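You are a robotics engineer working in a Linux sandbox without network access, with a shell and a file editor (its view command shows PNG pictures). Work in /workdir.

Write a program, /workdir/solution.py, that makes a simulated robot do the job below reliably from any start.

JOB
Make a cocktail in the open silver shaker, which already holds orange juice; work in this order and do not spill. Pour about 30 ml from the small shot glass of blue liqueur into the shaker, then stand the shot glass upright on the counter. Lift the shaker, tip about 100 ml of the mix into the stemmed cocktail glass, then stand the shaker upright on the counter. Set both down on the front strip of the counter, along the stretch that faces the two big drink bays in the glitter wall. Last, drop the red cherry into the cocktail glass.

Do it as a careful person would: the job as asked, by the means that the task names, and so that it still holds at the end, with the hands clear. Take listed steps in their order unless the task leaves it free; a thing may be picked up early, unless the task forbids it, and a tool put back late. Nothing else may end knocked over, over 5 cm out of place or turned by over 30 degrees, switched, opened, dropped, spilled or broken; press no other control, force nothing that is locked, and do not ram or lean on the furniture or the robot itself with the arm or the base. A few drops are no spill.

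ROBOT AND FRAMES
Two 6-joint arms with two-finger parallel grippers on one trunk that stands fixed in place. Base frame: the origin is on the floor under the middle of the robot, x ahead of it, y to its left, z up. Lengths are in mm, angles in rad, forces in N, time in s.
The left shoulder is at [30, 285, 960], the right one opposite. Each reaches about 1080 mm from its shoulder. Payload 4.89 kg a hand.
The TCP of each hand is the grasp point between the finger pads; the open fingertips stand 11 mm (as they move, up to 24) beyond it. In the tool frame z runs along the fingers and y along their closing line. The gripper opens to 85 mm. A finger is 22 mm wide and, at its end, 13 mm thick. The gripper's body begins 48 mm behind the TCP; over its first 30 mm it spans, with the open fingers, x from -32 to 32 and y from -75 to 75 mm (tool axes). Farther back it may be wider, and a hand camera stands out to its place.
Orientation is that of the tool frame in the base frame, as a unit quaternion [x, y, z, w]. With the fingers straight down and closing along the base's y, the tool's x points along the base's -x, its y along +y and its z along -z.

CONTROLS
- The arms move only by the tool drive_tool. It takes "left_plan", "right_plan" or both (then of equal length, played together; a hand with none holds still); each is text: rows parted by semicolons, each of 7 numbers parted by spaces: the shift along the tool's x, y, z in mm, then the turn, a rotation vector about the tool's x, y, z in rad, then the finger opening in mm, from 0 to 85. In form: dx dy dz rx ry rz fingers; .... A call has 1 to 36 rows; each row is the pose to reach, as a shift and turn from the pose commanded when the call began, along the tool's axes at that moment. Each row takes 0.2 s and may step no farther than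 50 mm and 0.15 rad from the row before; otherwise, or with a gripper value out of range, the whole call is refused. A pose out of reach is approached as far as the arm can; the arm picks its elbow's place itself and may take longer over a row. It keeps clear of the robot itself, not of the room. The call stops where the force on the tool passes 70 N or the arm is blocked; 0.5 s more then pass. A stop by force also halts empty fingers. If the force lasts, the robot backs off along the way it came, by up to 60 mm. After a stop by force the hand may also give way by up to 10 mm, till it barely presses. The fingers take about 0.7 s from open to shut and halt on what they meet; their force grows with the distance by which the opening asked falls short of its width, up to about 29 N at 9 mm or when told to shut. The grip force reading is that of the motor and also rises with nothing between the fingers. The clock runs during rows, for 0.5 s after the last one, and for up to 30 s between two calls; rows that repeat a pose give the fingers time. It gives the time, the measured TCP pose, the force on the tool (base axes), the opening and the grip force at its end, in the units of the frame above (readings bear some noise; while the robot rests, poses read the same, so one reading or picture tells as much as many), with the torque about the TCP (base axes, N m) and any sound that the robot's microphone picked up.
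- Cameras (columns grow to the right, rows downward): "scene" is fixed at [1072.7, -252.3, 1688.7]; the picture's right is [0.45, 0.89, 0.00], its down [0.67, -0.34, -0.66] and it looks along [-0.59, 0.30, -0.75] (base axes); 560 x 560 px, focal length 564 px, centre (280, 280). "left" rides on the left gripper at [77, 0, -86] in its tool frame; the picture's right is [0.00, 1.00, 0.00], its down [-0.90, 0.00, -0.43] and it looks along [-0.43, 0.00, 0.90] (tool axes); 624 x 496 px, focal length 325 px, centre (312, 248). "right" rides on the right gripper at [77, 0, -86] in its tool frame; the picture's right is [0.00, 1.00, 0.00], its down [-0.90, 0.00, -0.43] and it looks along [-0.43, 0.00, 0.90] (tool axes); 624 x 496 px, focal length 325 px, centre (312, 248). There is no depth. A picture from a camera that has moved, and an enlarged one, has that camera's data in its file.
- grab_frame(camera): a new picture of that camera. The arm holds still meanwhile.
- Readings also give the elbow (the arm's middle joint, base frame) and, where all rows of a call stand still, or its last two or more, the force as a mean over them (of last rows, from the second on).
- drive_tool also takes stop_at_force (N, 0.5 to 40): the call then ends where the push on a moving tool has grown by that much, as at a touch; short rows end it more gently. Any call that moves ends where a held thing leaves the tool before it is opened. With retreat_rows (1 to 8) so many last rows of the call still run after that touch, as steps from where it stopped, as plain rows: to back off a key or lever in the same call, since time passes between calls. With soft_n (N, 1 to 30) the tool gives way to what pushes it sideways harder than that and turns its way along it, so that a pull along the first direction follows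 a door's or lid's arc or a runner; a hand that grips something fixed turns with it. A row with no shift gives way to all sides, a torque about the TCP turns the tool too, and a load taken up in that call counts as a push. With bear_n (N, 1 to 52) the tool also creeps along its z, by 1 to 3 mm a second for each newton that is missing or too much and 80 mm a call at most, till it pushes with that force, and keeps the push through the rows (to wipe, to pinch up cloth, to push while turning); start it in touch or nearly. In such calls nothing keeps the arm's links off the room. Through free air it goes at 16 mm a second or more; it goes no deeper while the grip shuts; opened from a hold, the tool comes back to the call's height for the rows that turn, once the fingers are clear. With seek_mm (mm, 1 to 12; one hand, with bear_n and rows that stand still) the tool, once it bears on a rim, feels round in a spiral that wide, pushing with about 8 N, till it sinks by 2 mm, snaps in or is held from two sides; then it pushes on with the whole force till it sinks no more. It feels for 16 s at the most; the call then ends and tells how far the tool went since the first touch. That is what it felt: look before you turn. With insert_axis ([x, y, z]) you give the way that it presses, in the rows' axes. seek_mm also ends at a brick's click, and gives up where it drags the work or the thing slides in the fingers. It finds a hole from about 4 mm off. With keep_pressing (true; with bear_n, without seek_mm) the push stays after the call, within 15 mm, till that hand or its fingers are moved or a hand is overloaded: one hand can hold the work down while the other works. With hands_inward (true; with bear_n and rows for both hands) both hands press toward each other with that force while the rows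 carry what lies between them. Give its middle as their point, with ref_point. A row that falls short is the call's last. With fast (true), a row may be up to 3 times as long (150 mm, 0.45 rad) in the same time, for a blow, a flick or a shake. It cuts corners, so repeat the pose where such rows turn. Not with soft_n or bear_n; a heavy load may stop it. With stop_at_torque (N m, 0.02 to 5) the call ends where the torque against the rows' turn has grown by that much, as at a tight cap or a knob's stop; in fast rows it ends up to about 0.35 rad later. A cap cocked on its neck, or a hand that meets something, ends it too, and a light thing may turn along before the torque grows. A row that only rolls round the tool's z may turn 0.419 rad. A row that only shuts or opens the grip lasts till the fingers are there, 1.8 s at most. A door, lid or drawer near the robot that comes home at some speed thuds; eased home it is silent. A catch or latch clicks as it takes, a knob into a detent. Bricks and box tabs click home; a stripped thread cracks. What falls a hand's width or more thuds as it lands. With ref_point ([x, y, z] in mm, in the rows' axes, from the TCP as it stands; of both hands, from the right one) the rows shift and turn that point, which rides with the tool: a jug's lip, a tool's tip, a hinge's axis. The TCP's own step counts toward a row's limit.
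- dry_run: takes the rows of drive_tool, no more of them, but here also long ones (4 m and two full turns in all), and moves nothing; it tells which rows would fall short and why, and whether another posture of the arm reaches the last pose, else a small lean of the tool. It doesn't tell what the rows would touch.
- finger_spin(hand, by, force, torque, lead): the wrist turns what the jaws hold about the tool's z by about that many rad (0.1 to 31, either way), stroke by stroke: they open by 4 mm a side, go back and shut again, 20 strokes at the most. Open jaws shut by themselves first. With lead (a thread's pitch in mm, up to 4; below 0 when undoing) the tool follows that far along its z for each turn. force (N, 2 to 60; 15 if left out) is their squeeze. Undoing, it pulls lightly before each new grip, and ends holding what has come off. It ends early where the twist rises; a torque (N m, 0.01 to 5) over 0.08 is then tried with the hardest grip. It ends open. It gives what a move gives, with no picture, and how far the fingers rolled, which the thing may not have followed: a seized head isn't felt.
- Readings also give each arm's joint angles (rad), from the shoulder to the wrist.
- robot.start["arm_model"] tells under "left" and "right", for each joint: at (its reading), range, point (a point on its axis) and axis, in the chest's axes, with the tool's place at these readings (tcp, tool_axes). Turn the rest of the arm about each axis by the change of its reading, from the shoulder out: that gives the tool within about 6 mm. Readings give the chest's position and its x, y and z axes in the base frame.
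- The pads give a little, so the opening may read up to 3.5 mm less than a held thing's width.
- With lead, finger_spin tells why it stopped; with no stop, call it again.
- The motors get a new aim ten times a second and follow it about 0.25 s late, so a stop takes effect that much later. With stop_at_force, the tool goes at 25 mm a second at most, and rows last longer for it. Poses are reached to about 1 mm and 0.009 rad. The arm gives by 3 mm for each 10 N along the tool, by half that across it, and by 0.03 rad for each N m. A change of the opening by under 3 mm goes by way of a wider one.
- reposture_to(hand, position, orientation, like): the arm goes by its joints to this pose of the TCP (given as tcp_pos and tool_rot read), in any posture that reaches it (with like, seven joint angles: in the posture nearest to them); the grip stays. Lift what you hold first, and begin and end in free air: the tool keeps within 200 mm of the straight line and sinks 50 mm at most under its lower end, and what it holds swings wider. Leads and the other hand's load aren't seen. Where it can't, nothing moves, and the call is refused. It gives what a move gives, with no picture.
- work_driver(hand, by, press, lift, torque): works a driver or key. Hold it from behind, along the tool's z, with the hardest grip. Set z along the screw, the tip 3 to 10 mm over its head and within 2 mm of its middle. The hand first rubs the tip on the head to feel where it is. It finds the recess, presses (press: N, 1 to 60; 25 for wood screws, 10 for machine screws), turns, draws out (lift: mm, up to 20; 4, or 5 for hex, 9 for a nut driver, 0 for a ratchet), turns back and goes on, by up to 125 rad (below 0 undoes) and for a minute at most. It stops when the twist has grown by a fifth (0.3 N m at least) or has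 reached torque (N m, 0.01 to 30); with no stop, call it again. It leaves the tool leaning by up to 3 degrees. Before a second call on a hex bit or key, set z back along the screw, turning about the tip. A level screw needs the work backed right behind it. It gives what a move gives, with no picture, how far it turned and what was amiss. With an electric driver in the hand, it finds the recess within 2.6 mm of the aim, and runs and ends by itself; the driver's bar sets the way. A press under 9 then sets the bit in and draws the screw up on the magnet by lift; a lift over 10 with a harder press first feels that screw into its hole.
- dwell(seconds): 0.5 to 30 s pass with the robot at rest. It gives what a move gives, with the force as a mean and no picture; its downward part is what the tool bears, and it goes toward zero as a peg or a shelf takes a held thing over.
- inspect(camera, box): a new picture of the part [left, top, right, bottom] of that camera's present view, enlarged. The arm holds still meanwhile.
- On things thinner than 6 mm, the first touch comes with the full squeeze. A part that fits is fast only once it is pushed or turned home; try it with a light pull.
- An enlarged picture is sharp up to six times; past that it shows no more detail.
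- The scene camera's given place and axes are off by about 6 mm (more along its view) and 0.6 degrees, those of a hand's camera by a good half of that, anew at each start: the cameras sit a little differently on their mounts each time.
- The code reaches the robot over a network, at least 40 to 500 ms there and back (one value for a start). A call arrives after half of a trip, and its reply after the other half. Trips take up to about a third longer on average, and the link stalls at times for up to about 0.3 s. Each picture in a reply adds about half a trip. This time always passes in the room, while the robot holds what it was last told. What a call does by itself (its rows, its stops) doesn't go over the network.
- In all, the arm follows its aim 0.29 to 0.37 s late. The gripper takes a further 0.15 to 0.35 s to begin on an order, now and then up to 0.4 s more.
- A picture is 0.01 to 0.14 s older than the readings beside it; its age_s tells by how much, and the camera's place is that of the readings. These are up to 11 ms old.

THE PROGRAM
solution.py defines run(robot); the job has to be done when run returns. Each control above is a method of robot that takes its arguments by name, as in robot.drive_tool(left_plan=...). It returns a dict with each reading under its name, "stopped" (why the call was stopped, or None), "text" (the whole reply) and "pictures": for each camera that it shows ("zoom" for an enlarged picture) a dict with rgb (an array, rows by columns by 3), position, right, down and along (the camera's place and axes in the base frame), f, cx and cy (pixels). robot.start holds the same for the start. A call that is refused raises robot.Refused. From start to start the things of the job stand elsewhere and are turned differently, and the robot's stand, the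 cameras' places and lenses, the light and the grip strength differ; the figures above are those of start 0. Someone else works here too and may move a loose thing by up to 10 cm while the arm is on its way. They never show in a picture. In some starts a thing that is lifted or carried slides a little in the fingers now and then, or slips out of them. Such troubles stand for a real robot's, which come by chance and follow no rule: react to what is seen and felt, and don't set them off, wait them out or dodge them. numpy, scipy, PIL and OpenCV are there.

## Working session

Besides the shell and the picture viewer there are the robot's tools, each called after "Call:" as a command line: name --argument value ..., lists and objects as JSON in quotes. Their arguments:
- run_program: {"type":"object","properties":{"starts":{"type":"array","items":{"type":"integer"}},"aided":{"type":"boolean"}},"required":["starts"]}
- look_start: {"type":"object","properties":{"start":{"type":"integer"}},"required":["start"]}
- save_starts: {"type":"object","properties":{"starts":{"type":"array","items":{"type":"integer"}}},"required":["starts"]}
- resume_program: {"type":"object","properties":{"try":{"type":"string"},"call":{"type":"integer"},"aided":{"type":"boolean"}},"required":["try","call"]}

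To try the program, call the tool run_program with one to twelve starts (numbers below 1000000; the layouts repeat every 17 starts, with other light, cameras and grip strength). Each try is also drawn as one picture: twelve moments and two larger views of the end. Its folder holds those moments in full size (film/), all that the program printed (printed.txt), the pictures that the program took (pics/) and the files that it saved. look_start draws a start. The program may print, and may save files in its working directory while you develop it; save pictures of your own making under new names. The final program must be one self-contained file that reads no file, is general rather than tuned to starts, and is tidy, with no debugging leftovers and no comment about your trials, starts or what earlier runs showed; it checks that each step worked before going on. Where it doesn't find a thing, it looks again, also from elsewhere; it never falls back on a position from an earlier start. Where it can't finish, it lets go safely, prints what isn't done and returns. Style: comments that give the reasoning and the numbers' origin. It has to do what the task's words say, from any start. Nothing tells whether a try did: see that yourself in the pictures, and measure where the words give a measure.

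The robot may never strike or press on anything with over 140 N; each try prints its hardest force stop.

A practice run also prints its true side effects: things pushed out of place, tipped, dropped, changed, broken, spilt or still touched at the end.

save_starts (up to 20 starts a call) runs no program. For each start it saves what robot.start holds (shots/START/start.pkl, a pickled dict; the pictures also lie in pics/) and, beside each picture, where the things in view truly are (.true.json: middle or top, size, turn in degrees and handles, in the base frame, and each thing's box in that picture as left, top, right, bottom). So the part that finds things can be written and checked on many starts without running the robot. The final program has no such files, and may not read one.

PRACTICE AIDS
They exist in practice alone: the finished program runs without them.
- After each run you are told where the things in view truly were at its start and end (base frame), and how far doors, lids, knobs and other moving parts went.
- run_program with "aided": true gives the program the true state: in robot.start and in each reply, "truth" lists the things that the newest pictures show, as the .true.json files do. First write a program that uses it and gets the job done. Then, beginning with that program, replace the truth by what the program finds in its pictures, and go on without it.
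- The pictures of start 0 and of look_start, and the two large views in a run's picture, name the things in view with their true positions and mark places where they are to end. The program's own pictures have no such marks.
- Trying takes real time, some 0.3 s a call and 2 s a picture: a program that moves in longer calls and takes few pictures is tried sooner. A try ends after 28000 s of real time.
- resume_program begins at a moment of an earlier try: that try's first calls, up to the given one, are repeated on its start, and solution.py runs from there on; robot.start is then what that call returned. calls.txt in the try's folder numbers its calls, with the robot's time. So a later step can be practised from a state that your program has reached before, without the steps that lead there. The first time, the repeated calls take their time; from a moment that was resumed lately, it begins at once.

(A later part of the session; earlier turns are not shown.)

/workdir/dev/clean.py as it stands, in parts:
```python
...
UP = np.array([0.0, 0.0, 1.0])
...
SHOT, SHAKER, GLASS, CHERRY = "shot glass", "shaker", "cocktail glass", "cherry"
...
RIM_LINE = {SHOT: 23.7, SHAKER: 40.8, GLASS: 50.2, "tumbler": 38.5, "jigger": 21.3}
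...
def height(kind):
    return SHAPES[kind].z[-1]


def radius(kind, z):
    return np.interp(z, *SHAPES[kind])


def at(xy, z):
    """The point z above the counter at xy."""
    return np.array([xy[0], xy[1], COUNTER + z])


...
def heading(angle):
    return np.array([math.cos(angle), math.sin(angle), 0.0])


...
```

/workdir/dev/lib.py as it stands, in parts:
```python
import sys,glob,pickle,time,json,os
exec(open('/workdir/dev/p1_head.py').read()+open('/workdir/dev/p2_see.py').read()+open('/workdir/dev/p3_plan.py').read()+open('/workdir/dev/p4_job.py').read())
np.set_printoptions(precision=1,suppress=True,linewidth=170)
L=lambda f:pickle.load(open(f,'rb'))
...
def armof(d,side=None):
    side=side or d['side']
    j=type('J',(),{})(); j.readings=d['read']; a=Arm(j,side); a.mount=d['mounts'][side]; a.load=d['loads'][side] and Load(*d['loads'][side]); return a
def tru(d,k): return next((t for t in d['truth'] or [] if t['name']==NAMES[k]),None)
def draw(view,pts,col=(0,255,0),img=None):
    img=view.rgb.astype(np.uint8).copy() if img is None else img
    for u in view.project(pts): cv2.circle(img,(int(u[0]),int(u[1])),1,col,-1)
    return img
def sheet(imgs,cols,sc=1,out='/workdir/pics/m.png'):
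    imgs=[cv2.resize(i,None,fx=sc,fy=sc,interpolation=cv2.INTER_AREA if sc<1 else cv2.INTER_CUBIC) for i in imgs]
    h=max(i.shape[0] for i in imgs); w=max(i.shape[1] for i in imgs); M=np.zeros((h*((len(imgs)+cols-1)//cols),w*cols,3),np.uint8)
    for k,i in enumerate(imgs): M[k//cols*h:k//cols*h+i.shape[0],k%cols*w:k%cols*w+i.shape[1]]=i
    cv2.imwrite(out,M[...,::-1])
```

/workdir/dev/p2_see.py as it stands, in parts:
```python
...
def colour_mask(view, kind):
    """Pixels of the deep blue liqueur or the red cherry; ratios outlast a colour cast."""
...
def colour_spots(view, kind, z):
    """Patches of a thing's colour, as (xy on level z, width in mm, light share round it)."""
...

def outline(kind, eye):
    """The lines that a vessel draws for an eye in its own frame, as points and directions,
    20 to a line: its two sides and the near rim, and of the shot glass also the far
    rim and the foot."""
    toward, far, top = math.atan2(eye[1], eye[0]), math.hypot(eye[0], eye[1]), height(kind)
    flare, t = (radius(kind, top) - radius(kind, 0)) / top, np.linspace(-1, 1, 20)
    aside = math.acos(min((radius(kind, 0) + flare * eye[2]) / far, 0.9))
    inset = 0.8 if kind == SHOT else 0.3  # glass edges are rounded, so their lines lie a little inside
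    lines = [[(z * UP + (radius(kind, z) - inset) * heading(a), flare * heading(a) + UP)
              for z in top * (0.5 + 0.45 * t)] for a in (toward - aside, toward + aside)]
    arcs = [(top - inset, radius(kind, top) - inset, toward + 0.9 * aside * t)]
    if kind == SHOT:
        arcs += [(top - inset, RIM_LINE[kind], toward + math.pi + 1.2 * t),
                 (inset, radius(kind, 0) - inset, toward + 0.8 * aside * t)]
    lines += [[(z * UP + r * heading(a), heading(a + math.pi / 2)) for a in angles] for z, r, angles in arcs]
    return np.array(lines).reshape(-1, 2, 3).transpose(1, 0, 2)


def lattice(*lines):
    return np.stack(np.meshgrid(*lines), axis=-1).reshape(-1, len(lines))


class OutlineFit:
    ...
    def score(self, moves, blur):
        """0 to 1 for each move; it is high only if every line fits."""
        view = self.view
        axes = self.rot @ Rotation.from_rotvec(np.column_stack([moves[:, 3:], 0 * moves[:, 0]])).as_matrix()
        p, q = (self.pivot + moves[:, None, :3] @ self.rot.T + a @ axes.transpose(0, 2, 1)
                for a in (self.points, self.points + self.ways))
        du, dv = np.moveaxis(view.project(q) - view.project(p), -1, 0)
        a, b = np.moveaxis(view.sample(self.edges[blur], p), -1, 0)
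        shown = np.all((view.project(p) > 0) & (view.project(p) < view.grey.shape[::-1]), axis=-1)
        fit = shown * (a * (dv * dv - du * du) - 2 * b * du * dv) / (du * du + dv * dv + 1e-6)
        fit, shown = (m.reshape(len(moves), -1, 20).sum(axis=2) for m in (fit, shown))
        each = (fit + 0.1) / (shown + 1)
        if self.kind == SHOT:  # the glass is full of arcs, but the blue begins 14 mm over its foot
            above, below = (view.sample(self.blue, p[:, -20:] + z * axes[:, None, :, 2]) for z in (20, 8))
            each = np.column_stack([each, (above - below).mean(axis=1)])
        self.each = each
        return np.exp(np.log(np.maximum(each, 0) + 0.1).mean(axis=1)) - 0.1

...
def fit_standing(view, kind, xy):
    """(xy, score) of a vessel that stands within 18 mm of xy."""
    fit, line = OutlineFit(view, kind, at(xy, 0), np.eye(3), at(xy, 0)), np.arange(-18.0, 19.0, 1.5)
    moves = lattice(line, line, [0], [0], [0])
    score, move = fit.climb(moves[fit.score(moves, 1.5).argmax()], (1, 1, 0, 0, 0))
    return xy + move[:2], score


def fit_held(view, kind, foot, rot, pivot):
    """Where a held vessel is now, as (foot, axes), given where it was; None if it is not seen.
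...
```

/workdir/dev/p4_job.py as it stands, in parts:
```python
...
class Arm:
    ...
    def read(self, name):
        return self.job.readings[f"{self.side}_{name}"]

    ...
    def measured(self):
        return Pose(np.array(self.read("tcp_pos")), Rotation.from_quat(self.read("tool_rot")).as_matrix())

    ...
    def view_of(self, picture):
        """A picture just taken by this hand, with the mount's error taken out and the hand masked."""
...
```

```bash
cd /workdir && cat dev/p3_plan.py
```

```text
# ------------------------------------------------------- the robot's geometry

# The left arm of robot.start["arm_model"]; the right one is its mirror image.
SHOULDER = np.array([60.0, 420.0, 960.0])
UPPER_ARM, FOREARM, WRIST_OFFSET, WRIST, TOOL = 425.0, 392.0, 134.0, 100.0, 242.0
JOINT_LOW = np.array([-2.967, -1.658, 0.035, -1.152, -2.967, -3.054])
JOINT_HIGH = np.array([2.967, 1.955, 2.862, 4.765, 2.967, 3.054])
MIRROR = np.diag([1.0, -1.0, 1.0])
CAMERA, CAMERA_LEAN = np.array([77.0, 0.0, -86.0]), rad(25.5)
OPEN = 85.0

Pose = namedtuple("Pose", "p R")
# A held thing: the middle of its foot and its axes, in the tool's frame.
Load = namedtuple("Load", "kind offset rot")


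def tool_rot(azimuth, pitch, flipped):
    """Fingers toward an azimuth and pitched down. In the wrist's flipped posture,
    which suits a level hand, the camera is on top; otherwise it is underneath."""
    z = math.cos(pitch) * heading(azimuth) - math.sin(pitch) * UP
    x = (math.sin(pitch) * heading(azimuth) + math.cos(pitch) * UP) * (1 if flipped else -1)
    return np.column_stack([x, np.cross(z, x), z])


def shifted(pose, shift):
    return Pose(pose.p + shift, pose.R)


def solve_arm(side, flipped, pose):
    """Joint angles for a pose and balls (x, y, z, radius) round the links, or None."""
    mirror = np.eye(3) if side == "left" else MIRROR
    p, rot = mirror @ pose.p, mirror @ pose.R @ mirror
    wrist = p - TOOL * rot[:, 2]
    w = wrist - SHOULDER
    span = math.hypot(w[0], w[1])
    if span < WRIST_OFFSET + 50:
        return None
    pan = math.atan2(w[1], w[0]) + math.asin(WRIST_OFFSET / span)
    out, across = heading(pan), heading(pan + math.pi / 2)
    # In the arm's plane the wrist turns about y, x and z in turn.
    q = np.array([out, across, UP]) @ rot * [-1, 1, -1]
    a, b, c = math.atan2(q[0, 2], q[2, 2]), math.asin(np.clip(-q[1, 2], -1, 1)), math.atan2(q[1, 0], q[1, 1])
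    if flipped:
        a, b, c = a + math.pi, -math.pi - b, c + math.pi
    u, v = w @ out - WRIST * math.cos(a), w[2] + WRIST * math.sin(a)
    cosine = (u * u + v * v - UPPER_ARM ** 2 - FOREARM ** 2) / (2 * UPPER_ARM * FOREARM)
    if abs(cosine) > 1:
        return None
    bend = math.acos(cosine)
    lift = math.atan2(u, v) - math.atan2(FOREARM * math.sin(bend), UPPER_ARM + FOREARM * math.cos(bend))
    joints = np.array([-pan, lift, bend, wrap(lift + bend - a, 1.8), wrap(b + math.pi / 2), wrap(c)])
    elbow = SHOULDER + UPPER_ARM * (math.sin(lift) * out + math.cos(lift) * UP)
    end = SHOULDER + u * out + v * UP
    knee = end - WRIST_OFFSET * across
    inner = -WRIST_OFFSET * across
    balls = [(SHOULDER, 75), (SHOULDER + inner, 75), ((SHOULDER + elbow) / 2 + inner, 55),
             (elbow + inner, 70), (elbow, 70)]
    balls += [(elbow + t * (end - elbow), 45) for t in (0.25, 0.45, 0.65, 0.82)]
    balls += [(end, 56), ((end + knee) / 2, 48), (knee, 56), ((knee + wrist) / 2, 46), (wrist, 52),
              (p - 190 * rot[:, 2], 42), (p - 145 * rot[:, 2], 44)]
    return joints, np.array([[*(mirror @ centre), r] for centre, r in balls])


def joint_room(joints):
    """The least angle to a joint's end, a stretched elbow or a wrist in line."""
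    return min((joints - JOINT_LOW).min(), (JOINT_HIGH - joints).min(),
               joints[2] - 0.2, abs(math.sin(joints[4])) - 0.25)


def fingertip(opening):
    """The fingers swing on arcs, so they reach farther beyond the TCP as they shut."""
    return float(np.interp(opening, (0, 20, 47, 71, 85), (24, 23.5, 20.5, 15.5, 11)))


@functools.lru_cache(maxsize=None)
def hand_parts(opening):
    """Points on the boxes that bound the hand, in the tool's frame, the fingers first.

    Sizes are from the robot's description and from pictures of the hand; the
    knuckles stay 75 mm out however far the fingers shut.
    """
    gap, tip = opening / 2, fingertip(opening)
    side = [((-11, 11), (gap, gap + 13), (tip - 38, tip)),
            ((-14, 14), (gap, gap + 18), (tip - 50, tip - 32)),
            ((-19, 19), (gap - 6, gap + 32), (tip - 68, tip - 46)),
            ((-14, 14), (42, 75), (-95, -40))]
    boxes = [(x, (s * y[0], s * y[1]), z) for x, y, z in side for s in (1, -1)]
    boxes += [((-32, 32), (-42, 42), (-80, -48)), ((-38, 38), (-42, 42), (-130, -80)),
              ((-70, -38), (-24, 24), (-135, -80)), ((60, 98), (-16, 16), (-120, -78))]
    parts = []
    for k, box in enumerate(boxes):
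        lines = [np.linspace(a, b, int(abs(b - a) / (13 if k < 2 else 22)) + 2) for a, b in box]
        parts.append(np.stack(np.meshgrid(*lines), axis=-1).reshape(-1, 3))
    return parts


@functools.lru_cache(maxsize=None)
def skin(kind):
    """Points on a thing's outside, in its own frame."""
    rings = np.linspace(0, height(kind), int(height(kind) / 16) + 2)
    return np.array([z * UP + radius(kind, z) * heading(a)
                     for z in rings for a in np.linspace(0, 2 * math.pi, 16, endpoint=False)])


def load_points(load, pose):
    return pose.p + (load.offset + skin(load.kind) @ load.rot.T) @ pose.R.T


def holding_at(load, foot, rot):
    """The tool's pose that puts a held thing's foot and axes there."""
    tool = rot @ load.rot.T
    return Pose(foot - tool @ load.offset, tool)


def pour_pose(load, azimuth, side, lip, tilt):
    """The held vessel tilted toward azimuth + side, the low point of its rim at lip."""
    way = heading(azimuth + side)
    lean = turn(tilt * np.cross(UP, way))
    foot = lip - lean @ (height(load.kind) * UP + SHAPES[load.kind].r[-1] * way)
    return holding_at(load, foot, lean @ turn(azimuth * UP))


def between(a, b, other_way=False):
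    """A straight move as (function of 0..1, length, angle); it swings about the
    vertical as far as it can, so what is held upright stays upright."""
    x, y, z, w = Rotation.from_matrix(b.R @ a.R.T).as_quat()
    swing = wrap(2 * math.atan2(z, w))
    if other_way:
        swing -= math.copysign(2 * math.pi, swing)
    rest = Rotation.from_matrix(turn(-swing * UP) @ b.R @ a.R.T).as_rotvec()
    return (lambda t: Pose(a.p + t * (b.p - a.p), turn(t * swing * UP) @ turn(t * rest) @ a.R),
            float(np.linalg.norm(b.p - a.p)), math.hypot(swing, np.linalg.norm(rest)))


# ------------------------------------------------------------------- planning

# How an arm is set for a move: its posture, the fingers' opening, what it holds.
Setup = namedtuple("Setup", "side flipped opening load")
Grasp = namedtuple("Grasp", "setup load pose look")
Pour = namedtuple("Pour", "azimuth side raised")

CEILING = 1560.0  # the bottles hang from about 1650 mm up
BLOCKED = -1000.0
TILT_CLEAR = rad(55)  # the shaker, about a quarter full, stays dry-lipped up to here
SHOT_TILT_MOST, SHAKER_TILT_MOST = rad(62), rad(85)


def park_pose(setup):
    """High up before the arm's own shoulder, clear of the counter and the other arm."""
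    y = 430.0 if setup.side == "left" else -430.0
    if setup.load and setup.load.kind != CHERRY:
        return holding_at(setup.load, at((600, 0.8 * y), 210), np.eye(3))
    if setup.flipped:
        return Pose(np.array([520.0, 0.8 * y, 1150.0]), tool_rot(0, 0.55, True))
    return Pose(np.array([450.0, y, 1210.0]), tool_rot(0, rad(90), False))


def arm_balls(setup, pose):
    """Balls round an arm with its hand and load, for the other arm to keep off."""
    hand = [(0, 0, -15, 58), (0, 40, -60, 48), (0, -40, -60, 48), (-25, 0, -105, 55), (75, 0, -100, 35)]
    hand = np.array(hand, float)
    if setup.load:
        z = np.linspace(0, height(setup.load.kind), 4)
        centres = setup.load.offset + np.outer(z, setup.load.rot[:, 2])
        hand = np.vstack([hand, np.column_stack([centres, radius(setup.load.kind, z) + 4])])
    hand[:, :3] = pose.p + hand[:, :3] @ pose.R.T
    solved = solve_arm(setup.side, setup.flipped, pose)
    return np.vstack([solved[1], hand]) if solved else hand


def ball_gap(a, b):
    return float((np.linalg.norm(a[:, None, :3] - b[:, :3], axis=2) - a[:, 3:] - b[:, 3]).min())


def bearing(side, xy):
    """The azimuth in which an arm points when its wrist is near xy."""
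    sign = 1 if side == "left" else -1
    x, y = xy[0] - SHOULDER[0], sign * xy[1] - SHOULDER[1]
    return sign * (math.atan2(y, x) + math.asin(WRIST_OFFSET / math.hypot(x, y)))


def camera_pose(target, azimuth, elevation, distance, flipped):
    """The tool's pose whose camera has the target 14 degrees above its middle, clear of the fingers."""
    lean = (CAMERA_LEAN - rad(14)) * (-1 if flipped else 1)
    rot = tool_rot(azimuth, elevation + lean, flipped)
    ray = math.cos(elevation) * heading(azimuth) - math.sin(elevation) * UP
    return Pose(target - distance * ray - rot @ CAMERA, rot)


class Bar:
    """What is known of the counter, and the plans that fit among the things on it."""

    def __init__(self, edge, bays):
        self.edge, self.bays = edge, bays
        self.low, self.high = np.array([edge - 10, -600.0]), np.array([edge + 500, 700.0])
        self.grid = Grid(self.low, self.high, 2.0)
        self.things = {}  # the job's things that stand on the counter: kind -> xy
        self.others = []  # (kind, xy) of the tumblers and the jigger
        self.flat = []  # (height, distance over the grid to what is flat and that high)
        self.seen = None

    def rims(self, but):
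        """(kind, xy) of all that stands here and has a rim, but for one thing."""
        return [(kind, xy) for kind, xy in [*self.things.items(), *self.others] if kind not in (but, CHERRY)]

    def map_clutter(self, views):
        grid = Grid(self.low, self.high, 1.5)
        self.others = [(kind, xy) for kind in ("tumbler", "jigger")
                       for xy, _ in peaks(rim_scores(views, kind, grid), grid, 0.44, 40, 5)
                       if all(np.linalg.norm(xy - place) > 25 for place in self.things.values())]
        heights, self.seen = low_clutter(views, self.grid)
        xy = self.grid.points(0)[..., :2]
        heights[xy[..., 0] < self.edge + 25] = 0
        for kind, place in self.things.items():  # these move, and have shapes of their own
            heights[np.linalg.norm(xy - place, axis=2) < (15 if kind == CHERRY else 45)] = 0
        self.flat = [(top, ndimage.distance_transform_edt(heights <= under) * self.grid.step)
                     for under, top in ((0, 6), (6, 16), (16, 30), (30, 45)) if (heights > under).any()]

    def gap_to_things(self, balls, skip=()):
        """The least distance from these balls to anything that stands on the counter."""
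        balls = balls[balls[:, 2] - balls[:, 3] < COUNTER + height(SHAKER) + 45]
        if len(balls) == 0:
            return 45.0
        xy, z, r = balls[:, :2], balls[:, 2] - COUNTER, balls[:, 3]
        gap = 45.0
        for kind, place in [t for t in self.things.items() if t[0] not in skip] + self.others:
            side = np.hypot(*(xy - place).T) - radius(kind, z)
            over = z - height(kind)
            apart = np.where((side > 0) & (over > 0), np.hypot(side, over), np.maximum(side, over))
            gap = min(gap, (apart - r).min())
        index = np.round((xy - self.low) / self.grid.step).astype(int)
        i, j = np.clip(index, 0, (len(self.grid.x) - 1, len(self.grid.y) - 1)).T
        for top, distance in self.flat:
            apart = np.where(distance[i, j] > 0, np.hypot(distance[i, j], np.maximum(z - top, 0)), z - top)
            gap = min(gap, (apart - r).min())
        return float(gap)

    def room(self, setup, poses, skip=(), rival=None):
        """The tightest clearance over some poses, up to 45 mm; BLOCKED if out of reach.

        Things named in skip are meant to be approached. rival is the other arm's balls.
        The fingers and the load may touch the counter; the rest of the arm may not.
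        """
        solved = []
        for pose in poses:
            solved.append(solve_arm(setup.side, setup.flipped, pose))
            if solved[-1] is None or joint_room(solved[-1][0]) < 0.08:
                return BLOCKED
        parts = hand_parts(round(setup.opening))
        hand, fingers = np.vstack(parts), len(parts[0]) + len(parts[1])
        gap = 45.0
        for pose, (joints, links) in zip(poses, solved):
            points = pose.p + hand @ pose.R.T
            if setup.load:
                points = np.vstack([load_points(setup.load, pose), points])
            balls = np.vstack([np.column_stack([points, np.zeros(len(points))]), links[5:]])
            body = balls[len(points) - len(hand) + fingers:]
            gap = min(gap, self.gap_to_things(balls, skip), (body[:, 2] - body[:, 3]).min() - COUNTER,
                      CEILING - (links[:, 2] + links[:, 3]).max(),
                      ball_gap(balls[:len(points):3], links[:10]) - 10,  # hand against its own arm
                      ball_gap(links[11:], links[:3]))
            if rival is not None:
                gap = min(gap, ball_gap(arm_balls(setup, pose), rival) - 25)
            if gap < -20:
                break
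        return gap

    def merit(self, setup, poses, skip=(), rival=None, enough=20.0):
        """Clearance up to what is enough, with a little for being far from the joints' ends."""
        gap = self.room(setup, poses, skip, rival)
        if gap < -20:
            return BLOCKED
        ease = min(joint_room(solve_arm(setup.side, setup.flipped, pose)[0]) for pose in poses)
        return min(gap, enough) + 10 * (min(ease, 0.5) - 0.5)

    def route(self, setup, start, goal, skip=(), rival=None):
        """Straight legs from start to goal: direct, or over the things; None if there is none."""
        ends = min(self.room(setup, [pose], skip, rival) for pose in (start, goal))
        need = min(ends - 2, 20.0) if ends > BLOCKED else 10.0
        choices = [[start, goal]]
        for top in (1010.0, 1070.0, 1130.0, 1200.0):
            a, b = (shifted(pose, max(top - pose.p[2], 0) * UP) for pose in (start, goal))
            choices.append([start, a, b, goal])
        # Far out the arm cannot rise much, so it may have to draw in first.
        choices.append([start, shifted(start, 60 * UP), park_pose(setup), goal])
        for stops in choices:
            legs = []
            for a, b in zip(stops, stops[1:]):
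                for other_way in (False, True):
                    leg = move, length, angle = between(a, b, other_way)
                    poses = [move(t) for t in np.linspace(0, 1, int(max(length / 25, angle / 0.12)) + 2)[1:]]
                    if self.room(setup, poses, skip, rival) >= need:
                        legs.append(leg)
                        break
                else:
                    break
            else:
                return [leg for leg in legs if leg[1] > 0.3 or leg[2] > 0.003]
        return None

    def grasp(self, side, kind, azimuth, pitch, level):
        """The grasp of a thing with the TCP, or for the cherry the tips, at a level over the counter."""
        xy, flipped = self.things[kind], kind == SHAKER
        rot = tool_rot(azimuth, pitch, flipped)
        p = at(xy, level)
        if kind == CHERRY:  # its middle 7 mm up the pads, which end 2.5 mm over the counter
            p = p - (fingertip(19) - 7 + 9 * math.cos(pitch)) * rot[:, 2]
        load = Load(kind, rot.T @ (at(xy, 0) - p), rot.T @ turn(azimuth * UP))
        # The last look is from close by: along the fingers, or for the shaker from over its rim.
        look = p - 70 * heading(azimuth) + (185 - level) * UP if flipped else p - 85 * rot[:, 2]
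        return Grasp(Setup(side, flipped, 48.0 if kind == CHERRY else OPEN, None), load,
                     Pose(p, rot), Pose(look, rot))

    @staticmethod
    def way_in(grasp):
        """The poses from the last look to the grasp: the fingers arrive along their own axis."""
        if grasp.load.kind != SHAKER:
            return [grasp.look, grasp.pose]
        before = grasp.look.p.copy()
        before[2] = grasp.pose.p[2]
        return [grasp.look, Pose(before, grasp.pose.R), grasp.pose]

    def grasp_merit(self, grasp, rival):
        stops = self.way_in(grasp)[::-1]
        poses = [shifted(a, t * (b.p - a.p)) for a, b in zip(stops, stops[1:]) for t in (0, 0.33, 0.67)]
        poses += [grasp.look, shifted(grasp.pose, 40 * UP), shifted(grasp.pose, 110 * UP)]
        return self.merit(grasp.setup, poses, (grasp.load.kind,), rival)

    def pour_poses(self, load, pour, tilts):
        """The tool's poses at these tilts of a pour into the vessel that is next in line."""
        way, poses = heading(pour.azimuth + pour.side), []
        for tilt in tilts:
            degrees = math.degrees(tilt)
            if load.kind == SHOT:
                # A thin stream clings to the wall and leaves from the foot, and drops fly
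                # 20 mm ahead. So both lip and foot are kept over the 81 mm mouth, the foot
                # 7 mm above it.
                ahead = np.interp(degrees, (0, 15, 25, 40, 47, 55), (14, 6, 8, 16, 17, 14))
                over = 7 + height(SHOT) * math.cos(tilt) - 6.2 * math.sin(tilt)
                lip = at(self.things[SHAKER], height(SHAKER) + over)
            else:
                # The stream lands 12 mm ahead of the lip; the foot swings back before the lip sinks.
                ahead = np.interp(degrees, (0, 30, 55, 70), (-45, -30, -14, -10))
                over = np.interp(degrees, (0, 30, 55, 70, 80), (185, 110, 42, 25, 20))
                lip = at(self.things[GLASS], height(GLASS) + over)
            poses.append(pour_pose(load, pour.azimuth, pour.side, lip + ahead * way + pour.raised * UP, tilt))
        return poses

    def best_pour(self, setup, rival, near=None, rolls=(90, -90)):
        """(merit, Pour) for the vessel in the hand; near is the azimuth that the hand has now."""
        kind = setup.load.kind
        reach = bearing(setup.side, self.things[SHAKER if kind == SHOT else GLASS])
        if kind == SHOT:
            # Out between the fingers. Tipping a little aside leans the hand, for more reach.
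            choices = [(Pour(reach + rad(a), rad(s), 0.0), 0.15 * abs(s))
                       for s in (0, 20, -20, 35, -35) for a in range(-165, 180, 15)]
            tilts, enough = np.linspace(0, SHOT_TILT_MOST, 6), 12.0
        else:
            # A roll of the wrist, so that the lower finger bears the weight.
            choices = [(Pour(reach + rad(a), rad(s), up), 0.3 * up + 0.03 * abs(a))
                       for up in (0.0, 10.0, 20.0) for s in rolls for a in range(-50, 51, 10)]
            tilts, enough = np.radians((0, 15, 30, 42, 55, 62, 70, 78, 85)), 12.0
        best = (BLOCKED, None)
        for pour, cost in choices:
            if near is not None:
                cost += abs(wrap(pour.azimuth - near))
            if enough - cost <= best[0]:
                continue
            poses = self.pour_poses(setup.load, pour, tilts)
            if kind == SHOT:  # the glass is meant to come within 7 mm, the hand is not
                poses.append(shifted(poses[0], 60 * UP))
            merit = self.merit(setup._replace(load=None) if kind == SHOT else setup, poses, (), rival, enough)
            best = max(best, (merit - cost, pour), key=lambda b: b[0])
        return best

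    def best_drop(self, setup, rival):
        """(merit, pose) with the cherry just over the drink, 117 mm up, in the middle of the glass."""
        best, xy = (BLOCKED, None), self.things[GLASS]
        for pitch in (90, 75, 60):
            for a in (0, 30, -30):
                rot = tool_rot(bearing(setup.side, xy) + rad(a), rad(pitch), False)
                middle = setup.load.offset + 9.5 * setup.load.rot[:, 2]
                pose = Pose(at(xy, 138) - rot @ middle, rot)
                merit = self.merit(setup, [pose, shifted(pose, 70 * UP)], (GLASS,), rival)
                best = max(best, (merit - 0.2 * (90 - pitch) - 0.02 * abs(a), pose), key=lambda b: b[0])
        return best

    def best_grasp(self, kind, rivals):
        """The grasp that leaves most room, of those from which the thing can also be used."""
        # The shaker is held just over its middle, so that the camera sees its rim; higher only
        # to pass over a neighbour. The shot glass is held steeply, so no finger is under its lip.
        styles = {SHOT: [(60, 33, 0), (52, 33, 3), (72, 33, 4)],
                  SHAKER: [(0, 92, 0), (6, 98, 3), (8, 112, 6)],
                  CHERRY: [(90, 9.5, 0), (78, 9.5, 3), (66, 9.5, 6)]}[kind]
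        swings = range(-60, 61, 10) if kind == SHAKER else range(-150, 151, 15)
        best = (-12.0, None)
        for side in ("right", "left") if kind == CHERRY else ("left", "right"):
            reach = bearing(side, self.things[kind])
            for pitch, level, cost in styles:
                if 20 - cost <= best[0] + 1:
                    continue
                grasps = [self.grasp(side, kind, reach + rad(a), rad(pitch), level) for a in swings]
                merit, grasp = max(((self.grasp_merit(g, rivals[side]) - 0.02 * abs(a), g)
                                    for g, a in zip(grasps, swings)), key=lambda b: b[0])
                if merit - cost <= best[0] + 1:
                    continue
                held = grasp.setup._replace(load=grasp.load, opening=2 * radius(kind, level))
                place = self.things.pop(kind)
                use = (self.best_drop(held, rivals[side])[0] - 20 if kind == CHERRY
                       else self.best_pour(held, rivals[side])[0] - 12)
                self.things[kind] = place
                best = max(best, (merit - cost + use, grasp), key=lambda b: b[0])
        return best[1]

    def on_strip(self, xy, margin=0.0):
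        """Whether xy is on the front strip before the bays, which begins 30 mm in from the edge."""
        return (self.edge + 65 + margin <= xy[0] <= self.edge + 350 - margin
                and self.bays[0] + 60 + margin <= xy[1] <= self.bays[1] - 60 - margin)

    def best_stand(self, setup, near, azimuth, rival):
        """The pose in which to stand the held vessel on a free spot of the strip."""
        kind, spots = setup.load.kind, []
        for x in self.edge + np.arange(100.0, 261.0, 20.0):
            for y in np.arange(-400.0, 601.0, 25.0):
                xy = np.array([x, y])
                i, j = np.round((xy - self.low) / self.grid.step).astype(int)
                if not (self.on_strip(xy, 30) and self.seen[i, j]):
                    continue
                free = self.gap_to_things(np.column_stack([at(xy, 0) + skin(kind), np.zeros(len(skin(kind)))]))
                # Leave the hands room at what is still to be used.
                later = [k for k in (SHAKER, GLASS, CHERRY) if k in self.things]
                crowd = sum(max(0, 230 - np.linalg.norm(xy - self.things[k])) for k in later)
                if free > 25:
                    spots.append((0.1 * crowd + 0.02 * np.linalg.norm(xy - near) - 0.3 * free, xy))
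        best = (BLOCKED, None)
        for cost, xy in sorted(spots, key=lambda s: s[0]):
            if 20 - cost <= best[0] + 1:
                break
            reach = bearing(setup.side, xy)
            for a in [azimuth] + [reach + rad(s) for s in (0, 35, -35, 70, -70, 110, -110)]:
                pose = holding_at(setup.load, at(xy, 0), turn(a * UP))
                merit = min(self.merit(setup, [pose, shifted(pose, 120 * UP)], (), rival),
                            self.merit(setup._replace(load=None, opening=OPEN),
                                       [pose, shifted(pose, -75 * pose.R[:, 2])], (), rival))
                if merit > 5:
                    best = max(best, (merit - cost - abs(wrap(a - azimuth)), pose), key=lambda b: b[0])
        return best[1]

    def best_watch(self, setup, pourer, pour):
        """(merit, pose) for the free hand, to see into the cocktail glass past the pouring arm."""
        poses = self.pour_poses(pourer.load, pour, np.radians((0, 30, 55, 70, 85)))
        rival = np.vstack([arm_balls(pourer, pose) for pose in poses])
        screen = np.vstack([arm_balls(pourer, pose) for pose in poses[2:]])
        xy = self.things[GLASS]
        target, reach = at(xy, height(GLASS)), bearing(setup.side, xy)
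        rim = [target + 45 * heading(a) - 10 * UP for a in np.arange(12) * math.pi / 6]
        best = (BLOCKED, None)
        for distance in (300, 370, 450):
            for a in range(-90, 91, 15):
                pose = camera_pose(target, reach + rad(a), rad(32), distance, setup.flipped)
                merit = self.merit(setup, [pose], (), rival, 30.0) - 30
                if merit < -25:
                    continue
                lens = pose.p + pose.R @ CAMERA
                rays = [np.column_stack([np.linspace(lens, point, 20)[1:], np.zeros(19)]) for point in rim]
                hidden = sum(ball_gap(ray, screen) < 0 for ray in rays)
                merit -= 4 * hidden + 0.03 * (distance - 300) + 0.02 * abs(a)
                best = max(best, (merit, pose), key=lambda b: b[0])
        return best
```

```bash
cd /workdir && cat > dev/t_close.py <<'E'
exec(open('/workdir/dev/lib.py').read())
out=[]
for f in sys.argv[1:]:
    d=L(f); a=armof(d); v=a.view_of(d['pic']); T=tru(d,SHAKER); xy=np.array(T['centre'][:2])
    got,sc=fit_standing(v,SHAKER,d['things'][SHAKER])
    print(f,xy,got-xy,round(sc,2),a.measured.p,v.position, T)
    img=draw(v,at(xy,0)+outline(SHAKER,v.position-at(xy,0))[0])
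    out.append(draw(v,at(got,0)+outline(SHAKER,v.position-at(got,0))[0],(255,0,0),img))
sheet(out,2,1)
E
python3 dev/t_close.py runs/012_start3/v043.pkl runs/012_start6/v099.pkl runs/012_start6/v101.pkl; python3 - <<'E'
exec(open('/workdir/dev/lib.py').read())
import cv2
m=cv2.imread('/workdir/pics/m.png'); d=L('/workdir/runs/012_start6/v104.pkl'); m[496:,624:]=d['pic']['rgb'][...,::-1]; cv2.imwrite('/workdir/pics/m.png',m); print(tru(d,SHAKER)); print(tru(L('/workdir/runs/012_start6/v101.pkl'),SHAKER))
E
```

```text
runs/012_start3/v043.pkl [902. 147.] [16.4  2.9] 0.5 [833.7 159.5 911.1] [748.2 170.8 989.4] {'name': 'cocktail shaker', 'centre': [902.0, 147.0, 903.0], 'size': [83.0, 81.0, 165.0], 'yaw': 92.0, 'tilt': 0, 'foot_top_z': [820.0, 985.0]}
runs/012_start6/v099.pkl [632.  91.] [7.8 5.8] 0.54 [571.2  56.  910.6] [500.   13.8 987. ] {'name': 'cocktail shaker', 'centre': [632.0, 91.0, 903.0], 'size': [83.0, 81.0, 165.0], 'yaw': 37.0, 'tilt': 0, 'foot_top_z': [820.0, 985.0]}
runs/012_start6/v101.pkl [632.  91.] [1.8 3.5] 0.43 [630.5  95.1 911.8] [559.5  53.  988.4] {'name': 'cocktail shaker', 'centre': [632.0, 91.0, 903.0], 'size': [83.0, 81.0, 165.0], 'yaw': 37.0, 'tilt': 0, 'foot_top_z': [820.0, 985.0]}
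{'name': 'cocktail shaker', 'centre': [630.0, 94.0, 907.0], 'size': [83.0, 81.0, 165.0], 'yaw': 32.0, 'tilt': 1, 'foot_top_z': [824.0, 990.0]}
{'name': 'cocktail shaker', 'centre': [632.0, 91.0, 903.0], 'size': [83.0, 81.0, 165.0], 'yaw': 37.0, 'tilt': 0, 'foot_top_z': [820.0, 985.0]}
```

View /workdir/pics/m.png

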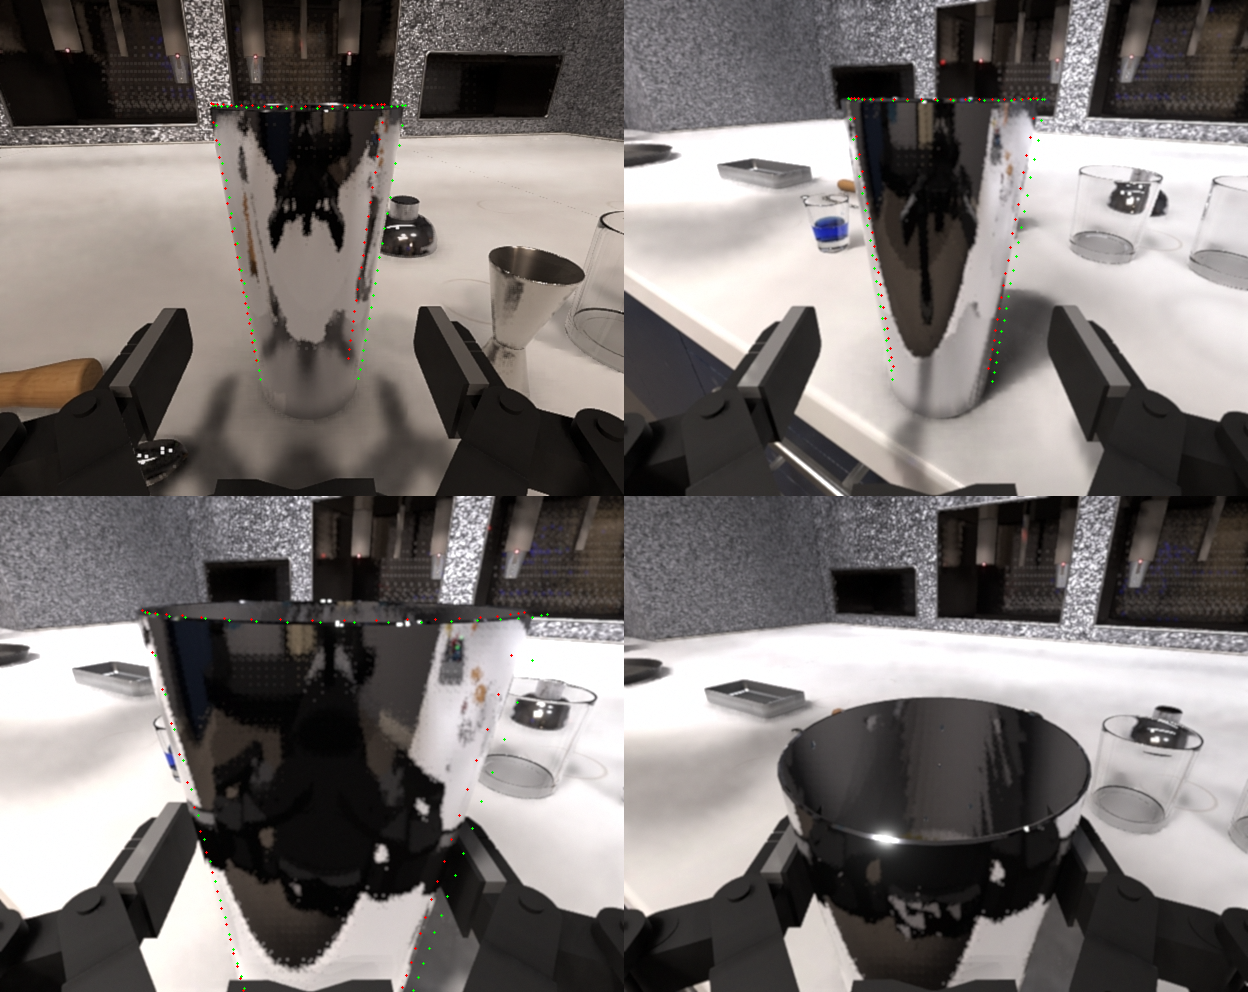

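```bash
cd /workdir && python3 - <<'E'
import re
s=open('dev/p2_see.py').read()
old=s[s.index('def outline(kind, eye):'):s.index('def lattice(')]
new='''def outline(kind, eye):
    """The lines that a vessel draws for an eye in its own frame, as points and directions,
    20 to a line: its two sides, the near rim, the far rim and the foot."""
    toward, far, top = math.atan2(eye[1], eye[0]), math.hypot(eye[0], eye[1]), height(kind)
    flare, t = (radius(kind, top) - radius(kind, 0)) / top, np.linspace(-1, 1, 20)
    aside = math.acos(min((radius(kind, 0) + flare * eye[2]) / far, 0.9))
    inset = 0.8 if kind == SHOT else 0.3  # glass edges are rounded, so their lines lie a little inside
    lines = [[(z * UP + (radius(kind, z) - inset) * heading(a), flare * heading(a) + UP)
              for z in top * (0.5 + 0.45 * t)] for a in (toward - aside, toward + aside)]
    arcs = [(top - inset, radius(kind, top) - inset, toward + 0.9 * aside * t),
            (top - inset, RIM_LINE[kind], toward + math.pi + (1.2 if kind == SHOT else 1.8) * t),
            (inset, radius(kind, 0) - inset, toward + 0.8 * aside * t)]
    lines += [[(z * UP + r * heading(a), heading(a + math.pi / 2)) for a in angles] for z, r, angles in arcs]
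    return np.array(lines).reshape(-1, 2, 3).transpose(1, 0, 2)


'''
s=s.replace(old,new)
s=s.replace('''        fit = shown * (a * (dv * dv''','''        if self.kind == SHAKER:  # steel hides its far rim from an eye below it
            over = np.sum((view.position - p[:, 60]) * axes[:, :, 2], axis=1)
            shown[:, 60:80] &= over[:, None] > 0
        fit = shown * (a * (dv * dv''')
s=s.replace("each = (fit + 0.1) / (shown + 1)","each = (fit + 0.35) / (shown + 1)  # a line out of sight counts as a fair fit")
open('dev/p2_see.py','w').write(s)
E
cat > dev/t_close2.py <<'E'
exec(open('/workdir/dev/lib.py').read())
for r in sys.argv[1:]:
    rows=[]
    for f in sorted(glob.glob(f'/workdir/runs/{r}/v*.pkl')):
        d=L(f)
        if 'close_in' not in d['who']: continue
        a=armof(d); v=a.view_of(d['pic']); p=a.measured.p
        k=min((SHOT,SHAKER,CHERRY),key=lambda k:np.linalg.norm(d['things'].get(k,np.zeros(2))-p[:2]))
        if k==CHERRY or not tru(d,k): continue
        got,sc=fit_standing(v,k,d['things'][k]); xy=np.array(tru(d,k)['centre'][:2])
        rows.append(f'{f[-7:-4]}{k[:4]} {got-xy} {sc:.2f}')
    print(r,' | '.join(rows[:4]+rows[4::4]))
E
python3 dev/t_close2.py 012_start1 012_start3 012_start6 012_start9
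cat > dev/t_held2.py <<'E'
exec(open('/workdir/dev/lib.py').read())
for r in sys.argv[1:]:
  G={}
  for f in sorted(glob.glob(f'/workdir/runs/{r}/v*.pkl')):
    d=L(f); a=armof(d)
    if not a.load or a.load.kind!=os.environ.get('K',SHAKER) or d['pic']['f']>500: continue
    a.load=G.setdefault(a.load.kind,a.load)
    v=a.view_of(d['pic']); p,R=a.measured; k=a.load.kind
    res=fit_held(v,k,p+R@a.load.offset,R@a.load.rot,p); T=tru(d,k); b,m,fo=fit_held.last
    s=f'{f[14:-4]} {[round(x[0],2) for x in fo]} {m[:3]} {np.degrees(m[3:])}'
    if res and T:
        foot,ax=res
        s+=f" err {ax.T@(T['centre']-(foot+ax[:,2]*height(k)/2))} tilt {T['tilt']} vs {math.degrees(math.acos(ax[2,2])):.0f}"
    print(s.replace('  ',' ').replace('  ',' '))
E
python3 dev/t_held2.py 012_start1 012_start6 011_start6 011_start2
```

```text
012_start1 030shot [ 0.2 -0.2] 0.73 | 059shak [ 4.6 -2.3] 0.31 | 061shak [-18.9  -4.8] 0.31
012_start3 014shot [ 0.7 -0.1] 0.78 | 043shak [0.7 1.4] 0.45 | 047shak [0. 1.] 0.47 | 052shak [0.1 0.9] 0.39 | 057shak [0.3 1.1] 0.43 | 076shak [0.2 1.6] 0.40 | 095shak [0.2 1.1] 0.46 | 113shak [0.  1.7] 0.41 | 131shak [-0.1  1.4] 0.45 | 149shak [-0.2  1.3] 0.47
012_start6 014shot [ 0.7 -0.1] 0.81 | 043shak [0.7 3. ] 0.51 | 048shak [0.9 3.2] 0.51 | 053shak [0.7 3.2] 0.54 | 057shak [0.7 3.1] 0.53 | 076shak [0.4 2.9] 0.53 | 095shak [0.3 3. ] 0.49 | 118shak [6.6 5.1] 0.50 | 136shak [6.4 5. ] 0.51
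012_start9 014shot [ 0.9 -0.4] 0.74 | 043shak [22.2  5.8] 0.31 | 048shak [22.4  5.9] 0.30 | 053shak [23.6  6.4] 0.30 | 058shak [24.8  5.9] 0.32 | 075shak [13.2  0.5] 0.30 | 095shak [25.8  5. ] 0.30 | 114shak [13.6  0.8] 0.29 | 133shak [25.8  4.7] 0.30 | 150shak [25.9  5. ] 0.30
012_start1/v064 [0.46, 0.45, 0.46] [ 2.1 0.4 -1.1] [0.2 0. ] err [ 1.2 -0.1 1.3] tilt 0 vs 0
012_start1/v069 [0.48, 0.48, 0.48] [ 2.5 -0.1 -1.1] [-0.2 0. ] err [ 0.4 -0.4 1.1] tilt 0 vs 0
012_start1/v073 [0.51, 0.5, 0.49] [ 2.1 0. -0.7] [-0.7 0. ] err [-0.1 -0. 1. ] tilt 54 vs 54
012_start1/v076 [0.48, 0.49, 0.49] [ 1.3 -1. -0.4] [0. 0.] err [1.2 0.4 0.9] tilt 61 vs 62
012_start1/v079 [0.48, 0.48, 0.53] [ 1. -1.4 1.1] [-1.4 0. ] err [1.1 0.6 1.5] tilt 65 vs 65
012_start1/v082 [0.48, 0.47, 0.49] [ 1.4 -1.3 1.6] [-1.6 0. ] err [0.8 0.8 0.6] tilt 69 vs 70
012_start1/v085 [0.46, 0.46, 0.49] [ 2.1 -0.4 1.6] [-2.1 0. ] err [ 0.3 -0.4 0.7] tilt 74 vs 74
012_start1/v088 [0.45, 0.44, 0.51] [ 0.7 -1.3 1.9] [-1.9 0. ] err [1.5 0.6 0.5] tilt 79 vs 80
012_start1/v091 [0.45, 0.43, 0.46] [ 1. -0.8 1.4] [-2.4 0. ] err [1.1 0.7 1.1] tilt 80 vs 80
012_start1/v099 [0.42, 0.42, 0.44] [ 0.3 -0.6 2.9] [-0.9 0. ] err [ 0.7 -0.3 4. ] tilt 3 vs 1
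012_start6/v104 [0.3, 0.51, 0.58] [ 3. 1.6 -36.9] [0. 0.] err [-2.7 -1.6 1.3] tilt 1 vs 0
011_start6/v039 [0.44, 0.43, 0.42] [ 4.3 0.3 -0.9] [0. 0.] err [ 0.6 -0.3 2.6] tilt 0 vs 0
011_start6/v041 [0.42, 0.43, 0.35] [ 4.3 0.1 -1.4] [0.2 0. ] err [0.6 0.1 1.9] tilt 0 vs 0
011_start6/v045 [0.31, 0.44, 0.42] [ 6. 0.7 -1.1] [0. 0.] err [-1.2 -1. 2.3] tilt 0 vs 0
011_start6/v047 [0.45, 0.47, 0.46] [ 4.3 1.3 -0.9] [0. 0.] err [ 0.7 -1.8 1.8] tilt 55 vs 55
011_start6/v053 [0.32, 0.44, 0.43] [ 4.5 -0.1 -1.4] [0. 0.] err [ 0.4 -0.2 2.6] tilt 0 vs 0
011_start6/v055 [0.47, 0.48, 0.44] [ 4.3 1.4 -1.1] [-0.1 0. ] err [ 0.8 -1.6 2.3] tilt 55 vs 55
011_start6/v061 [0.31, 0.44, 0.41] [ 5.2 0. -0.9] [0. 0.] err [ 0. -0.1 2.6] tilt 0 vs 0
011_start6/v063 [0.44, 0.47, 0.44] [ 4. 1. -0.7] [0. 0.] err [ 0. -1. 2.] tilt 55 vs 55
011_start6/v068 [0.21, 0.4, 0.4] [4.7 0.5 4. ] [1.9 0. ] err [ 0.1 -0.3 2.9] tilt 2 vs 2
011_start6/v070 [0.22, 0.37, 0.41] [6. 1.4 4. ] [2.4 0. ] err [-0.5 -1.5 2.9] tilt 55 vs 54
011_start6/v076 [0.21, 0.36, 0.38] [4.7 0.8 4. ] [1.9 0. ] err [-0. -1. 3.3] tilt 1 vs 0
011_start6/v078 [0.22, 0.38, 0.38] [3. 2.4 4. ] [2.4 0. ] err [ 1.5 -2.5 2.6] tilt 55 vs 55
011_start2/v046 [0.54, 0.53, 0.53] [ 0. -0.3 -0.9] [-0.2 0. ] err [ 0.5 -0.3 1.3] tilt 0 vs 0
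011_start2/v048 [0.52, 0.52, 0.49] [ 0. 0.1 -0.9] [-0.7 0. ] err [ 0.2 -0.3 1. ] tilt 0 vs 1
011_start2/v053 [0.48, 0.48, 0.48] [-0.4 0. -1.4] [0.1 0. ] err [1. 0.4 1.6] tilt 1 vs 0
011_start2/v055 [0.53, 0.51, 0.51] [ 2.1 0.6 -0.4] [0.2 0. ] err [-1.8 -0.8 0.1] tilt 55 vs 55
011_start2/v073 [0.52, 0.5, 0.5] [-0.8 -0.3 -0.9] [-0.5 0. ] err [1.2 0. 1. ] tilt 0 vs 0
```

```bash
cd /workdir && python3 dev/t_close.py runs/012_start1/v059.pkl runs/012_start1/v061.pkl runs/012_start9/v043.pkl runs/012_start6/v118.pkl | cut -c1-120
```

```text
runs/012_start1/v059.pkl [748. 130.] [ 4.6 -2.3] 0.31 [678.8 145.6 912.1] [591.6 163.  988.4] {'name': 'cocktail shaker'
runs/012_start1/v061.pkl [748. 130.] [-18.9  -4.8] 0.31 [745.8 131.5 911.7] [658.7 148.8 988. ] {'name': 'cocktail shake
runs/012_start9/v043.pkl [716.  10.] [22.2  5.8] 0.31 [653.9 -20.2 911. ] [575.6 -55.9 995.8] {'name': 'cocktail shaker'
runs/012_start6/v118.pkl [618.  91.] [6.6 5.1] 0.5 [559.3  55.2 911.1] [488.8  12.4 987.7] {'name': 'cocktail shaker', '
```

View /workdir/pics/m.png

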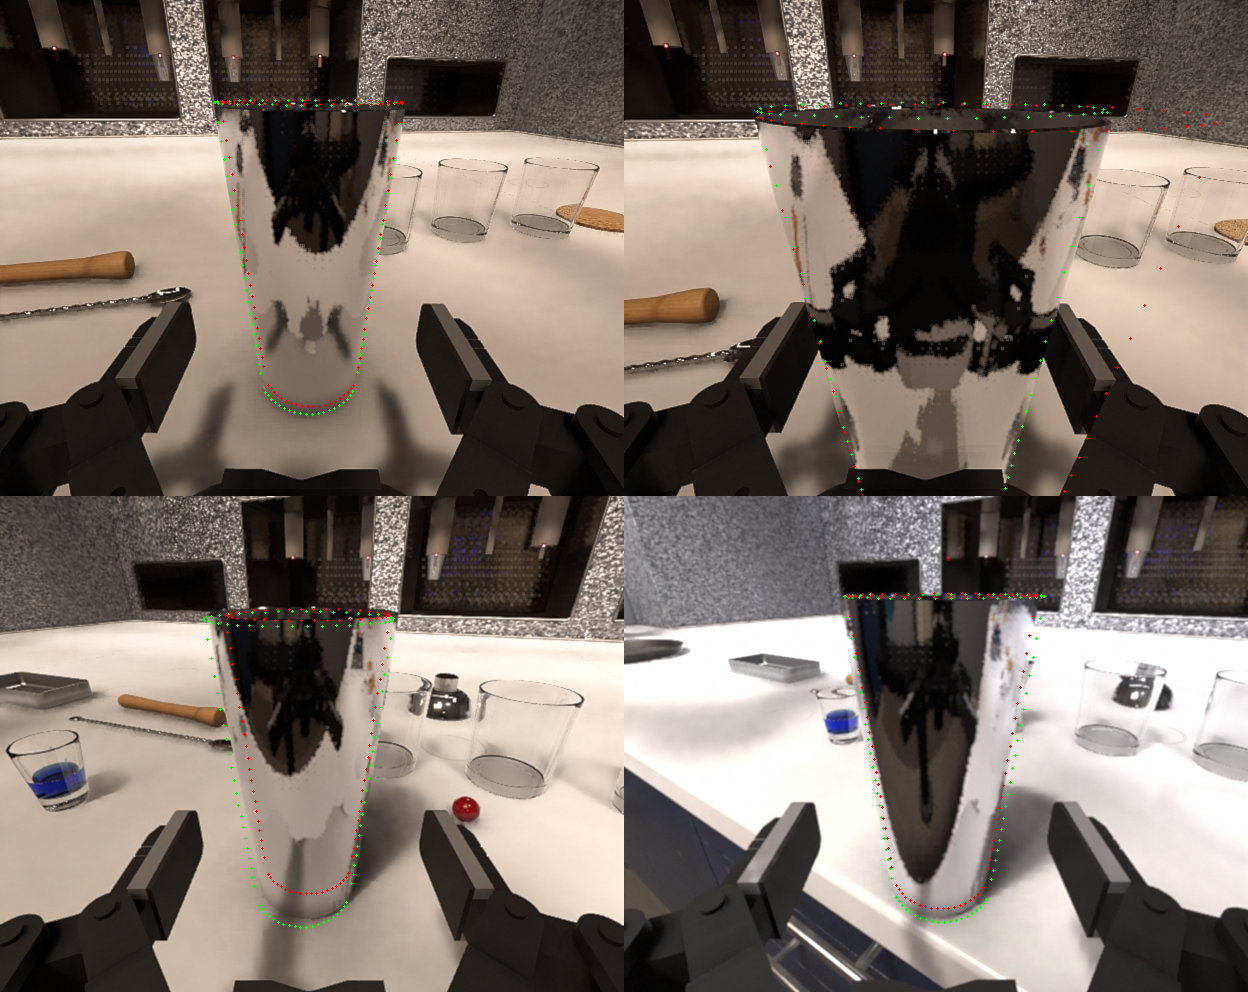

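```bash
cd /workdir && grep -n "take/new/look" runs/012_start1/log.txt | head -4 | cut -c1-100; cat > dev/t_x.py <<'E'
exec(open('/workdir/dev/lib.py').read())
out=[]
for f in sorted(glob.glob('/workdir/runs/012_start1/v0[0-2]*.pkl')):
    d=L(f)
    if d['who'][-3:]!=['take','new','look']: continue
    a=armof(d); v=a.view_of(d['pic']); xy=np.array(tru(d,SHOT)['centre'][:2])
    print(f,[(s[0],round(s[1]),round(s[2],2)) for s in colour_spots(v,SHOT,30.)], fit_standing(v,SHOT,xy))
    img=v.rgb.astype(np.uint8).copy(); out.append(img); m=colour_mask(v,SHOT); i2=img.copy(); i2[m>0]=(255,255,0); i2[v.clear==0]//=2; out.append(i2)
sheet(out[:4],2,.8)
E
python3 dev/t_x.py
```

```text
14:12 21.4 [42] grab_ l take/new/look [621.0, 149.0, 927.0] 85.1   
25:20 32.0 [62] grab_ l take/new/look [620.0, 149.0, 928.0] 85.1   
36:28 42.6 [81] grab_ l take/new/look [620.0, 148.0, 927.0] 85.1   
43:33 50.2 [100] grab_ l take/new/look [662.0, 137.0, 893.0] 47.1   
/workdir/runs/012_start1/v012.pkl [(array([700.6, 127.8]), 23, 0.63), (array([683.8, 109.4]), 2, 0.16), (array([679.6, 150.7]), 7, 0.42), (array([652.9, 154. ]), 4, 0.29), (array([661.8, 121.8]), 15, 0.45), (array([643.2, 141.9]), 10, 0.05)] (array([664.3, 137.2]), 0.5881263942614349)
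/workdir/runs/012_start1/v020.pkl [(array([700.7, 127.7]), 24, 0.64), (array([684.2, 109.2]), 3, 0.49), (array([679.9, 117.8]), 4, 0.14), (array([679.7, 151. ]), 7, 0.42), (array([653.6, 154. ]), 4, 0.25), (array([657.6, 122.3]), 12, 0.48), (array([643. , 142.5]), 13, 0.36)] (array([665.3, 136.5]), 0.6040845585626372)
/workdir/runs/012_start1/v028.pkl [(array([701.6, 127.6]), 23, 0.64), (array([684.8, 109.5]), 3, 0.41), (array([680.6, 117.7]), 4, 0.17), (array([679.9, 150.6]), 7, 0.43), (array([654.5, 153.7]), 4, 0.3), (array([651.9, 131.6]), 22, 0.57)] (array([664.3, 137.5]), 0.5762323740758184)
```

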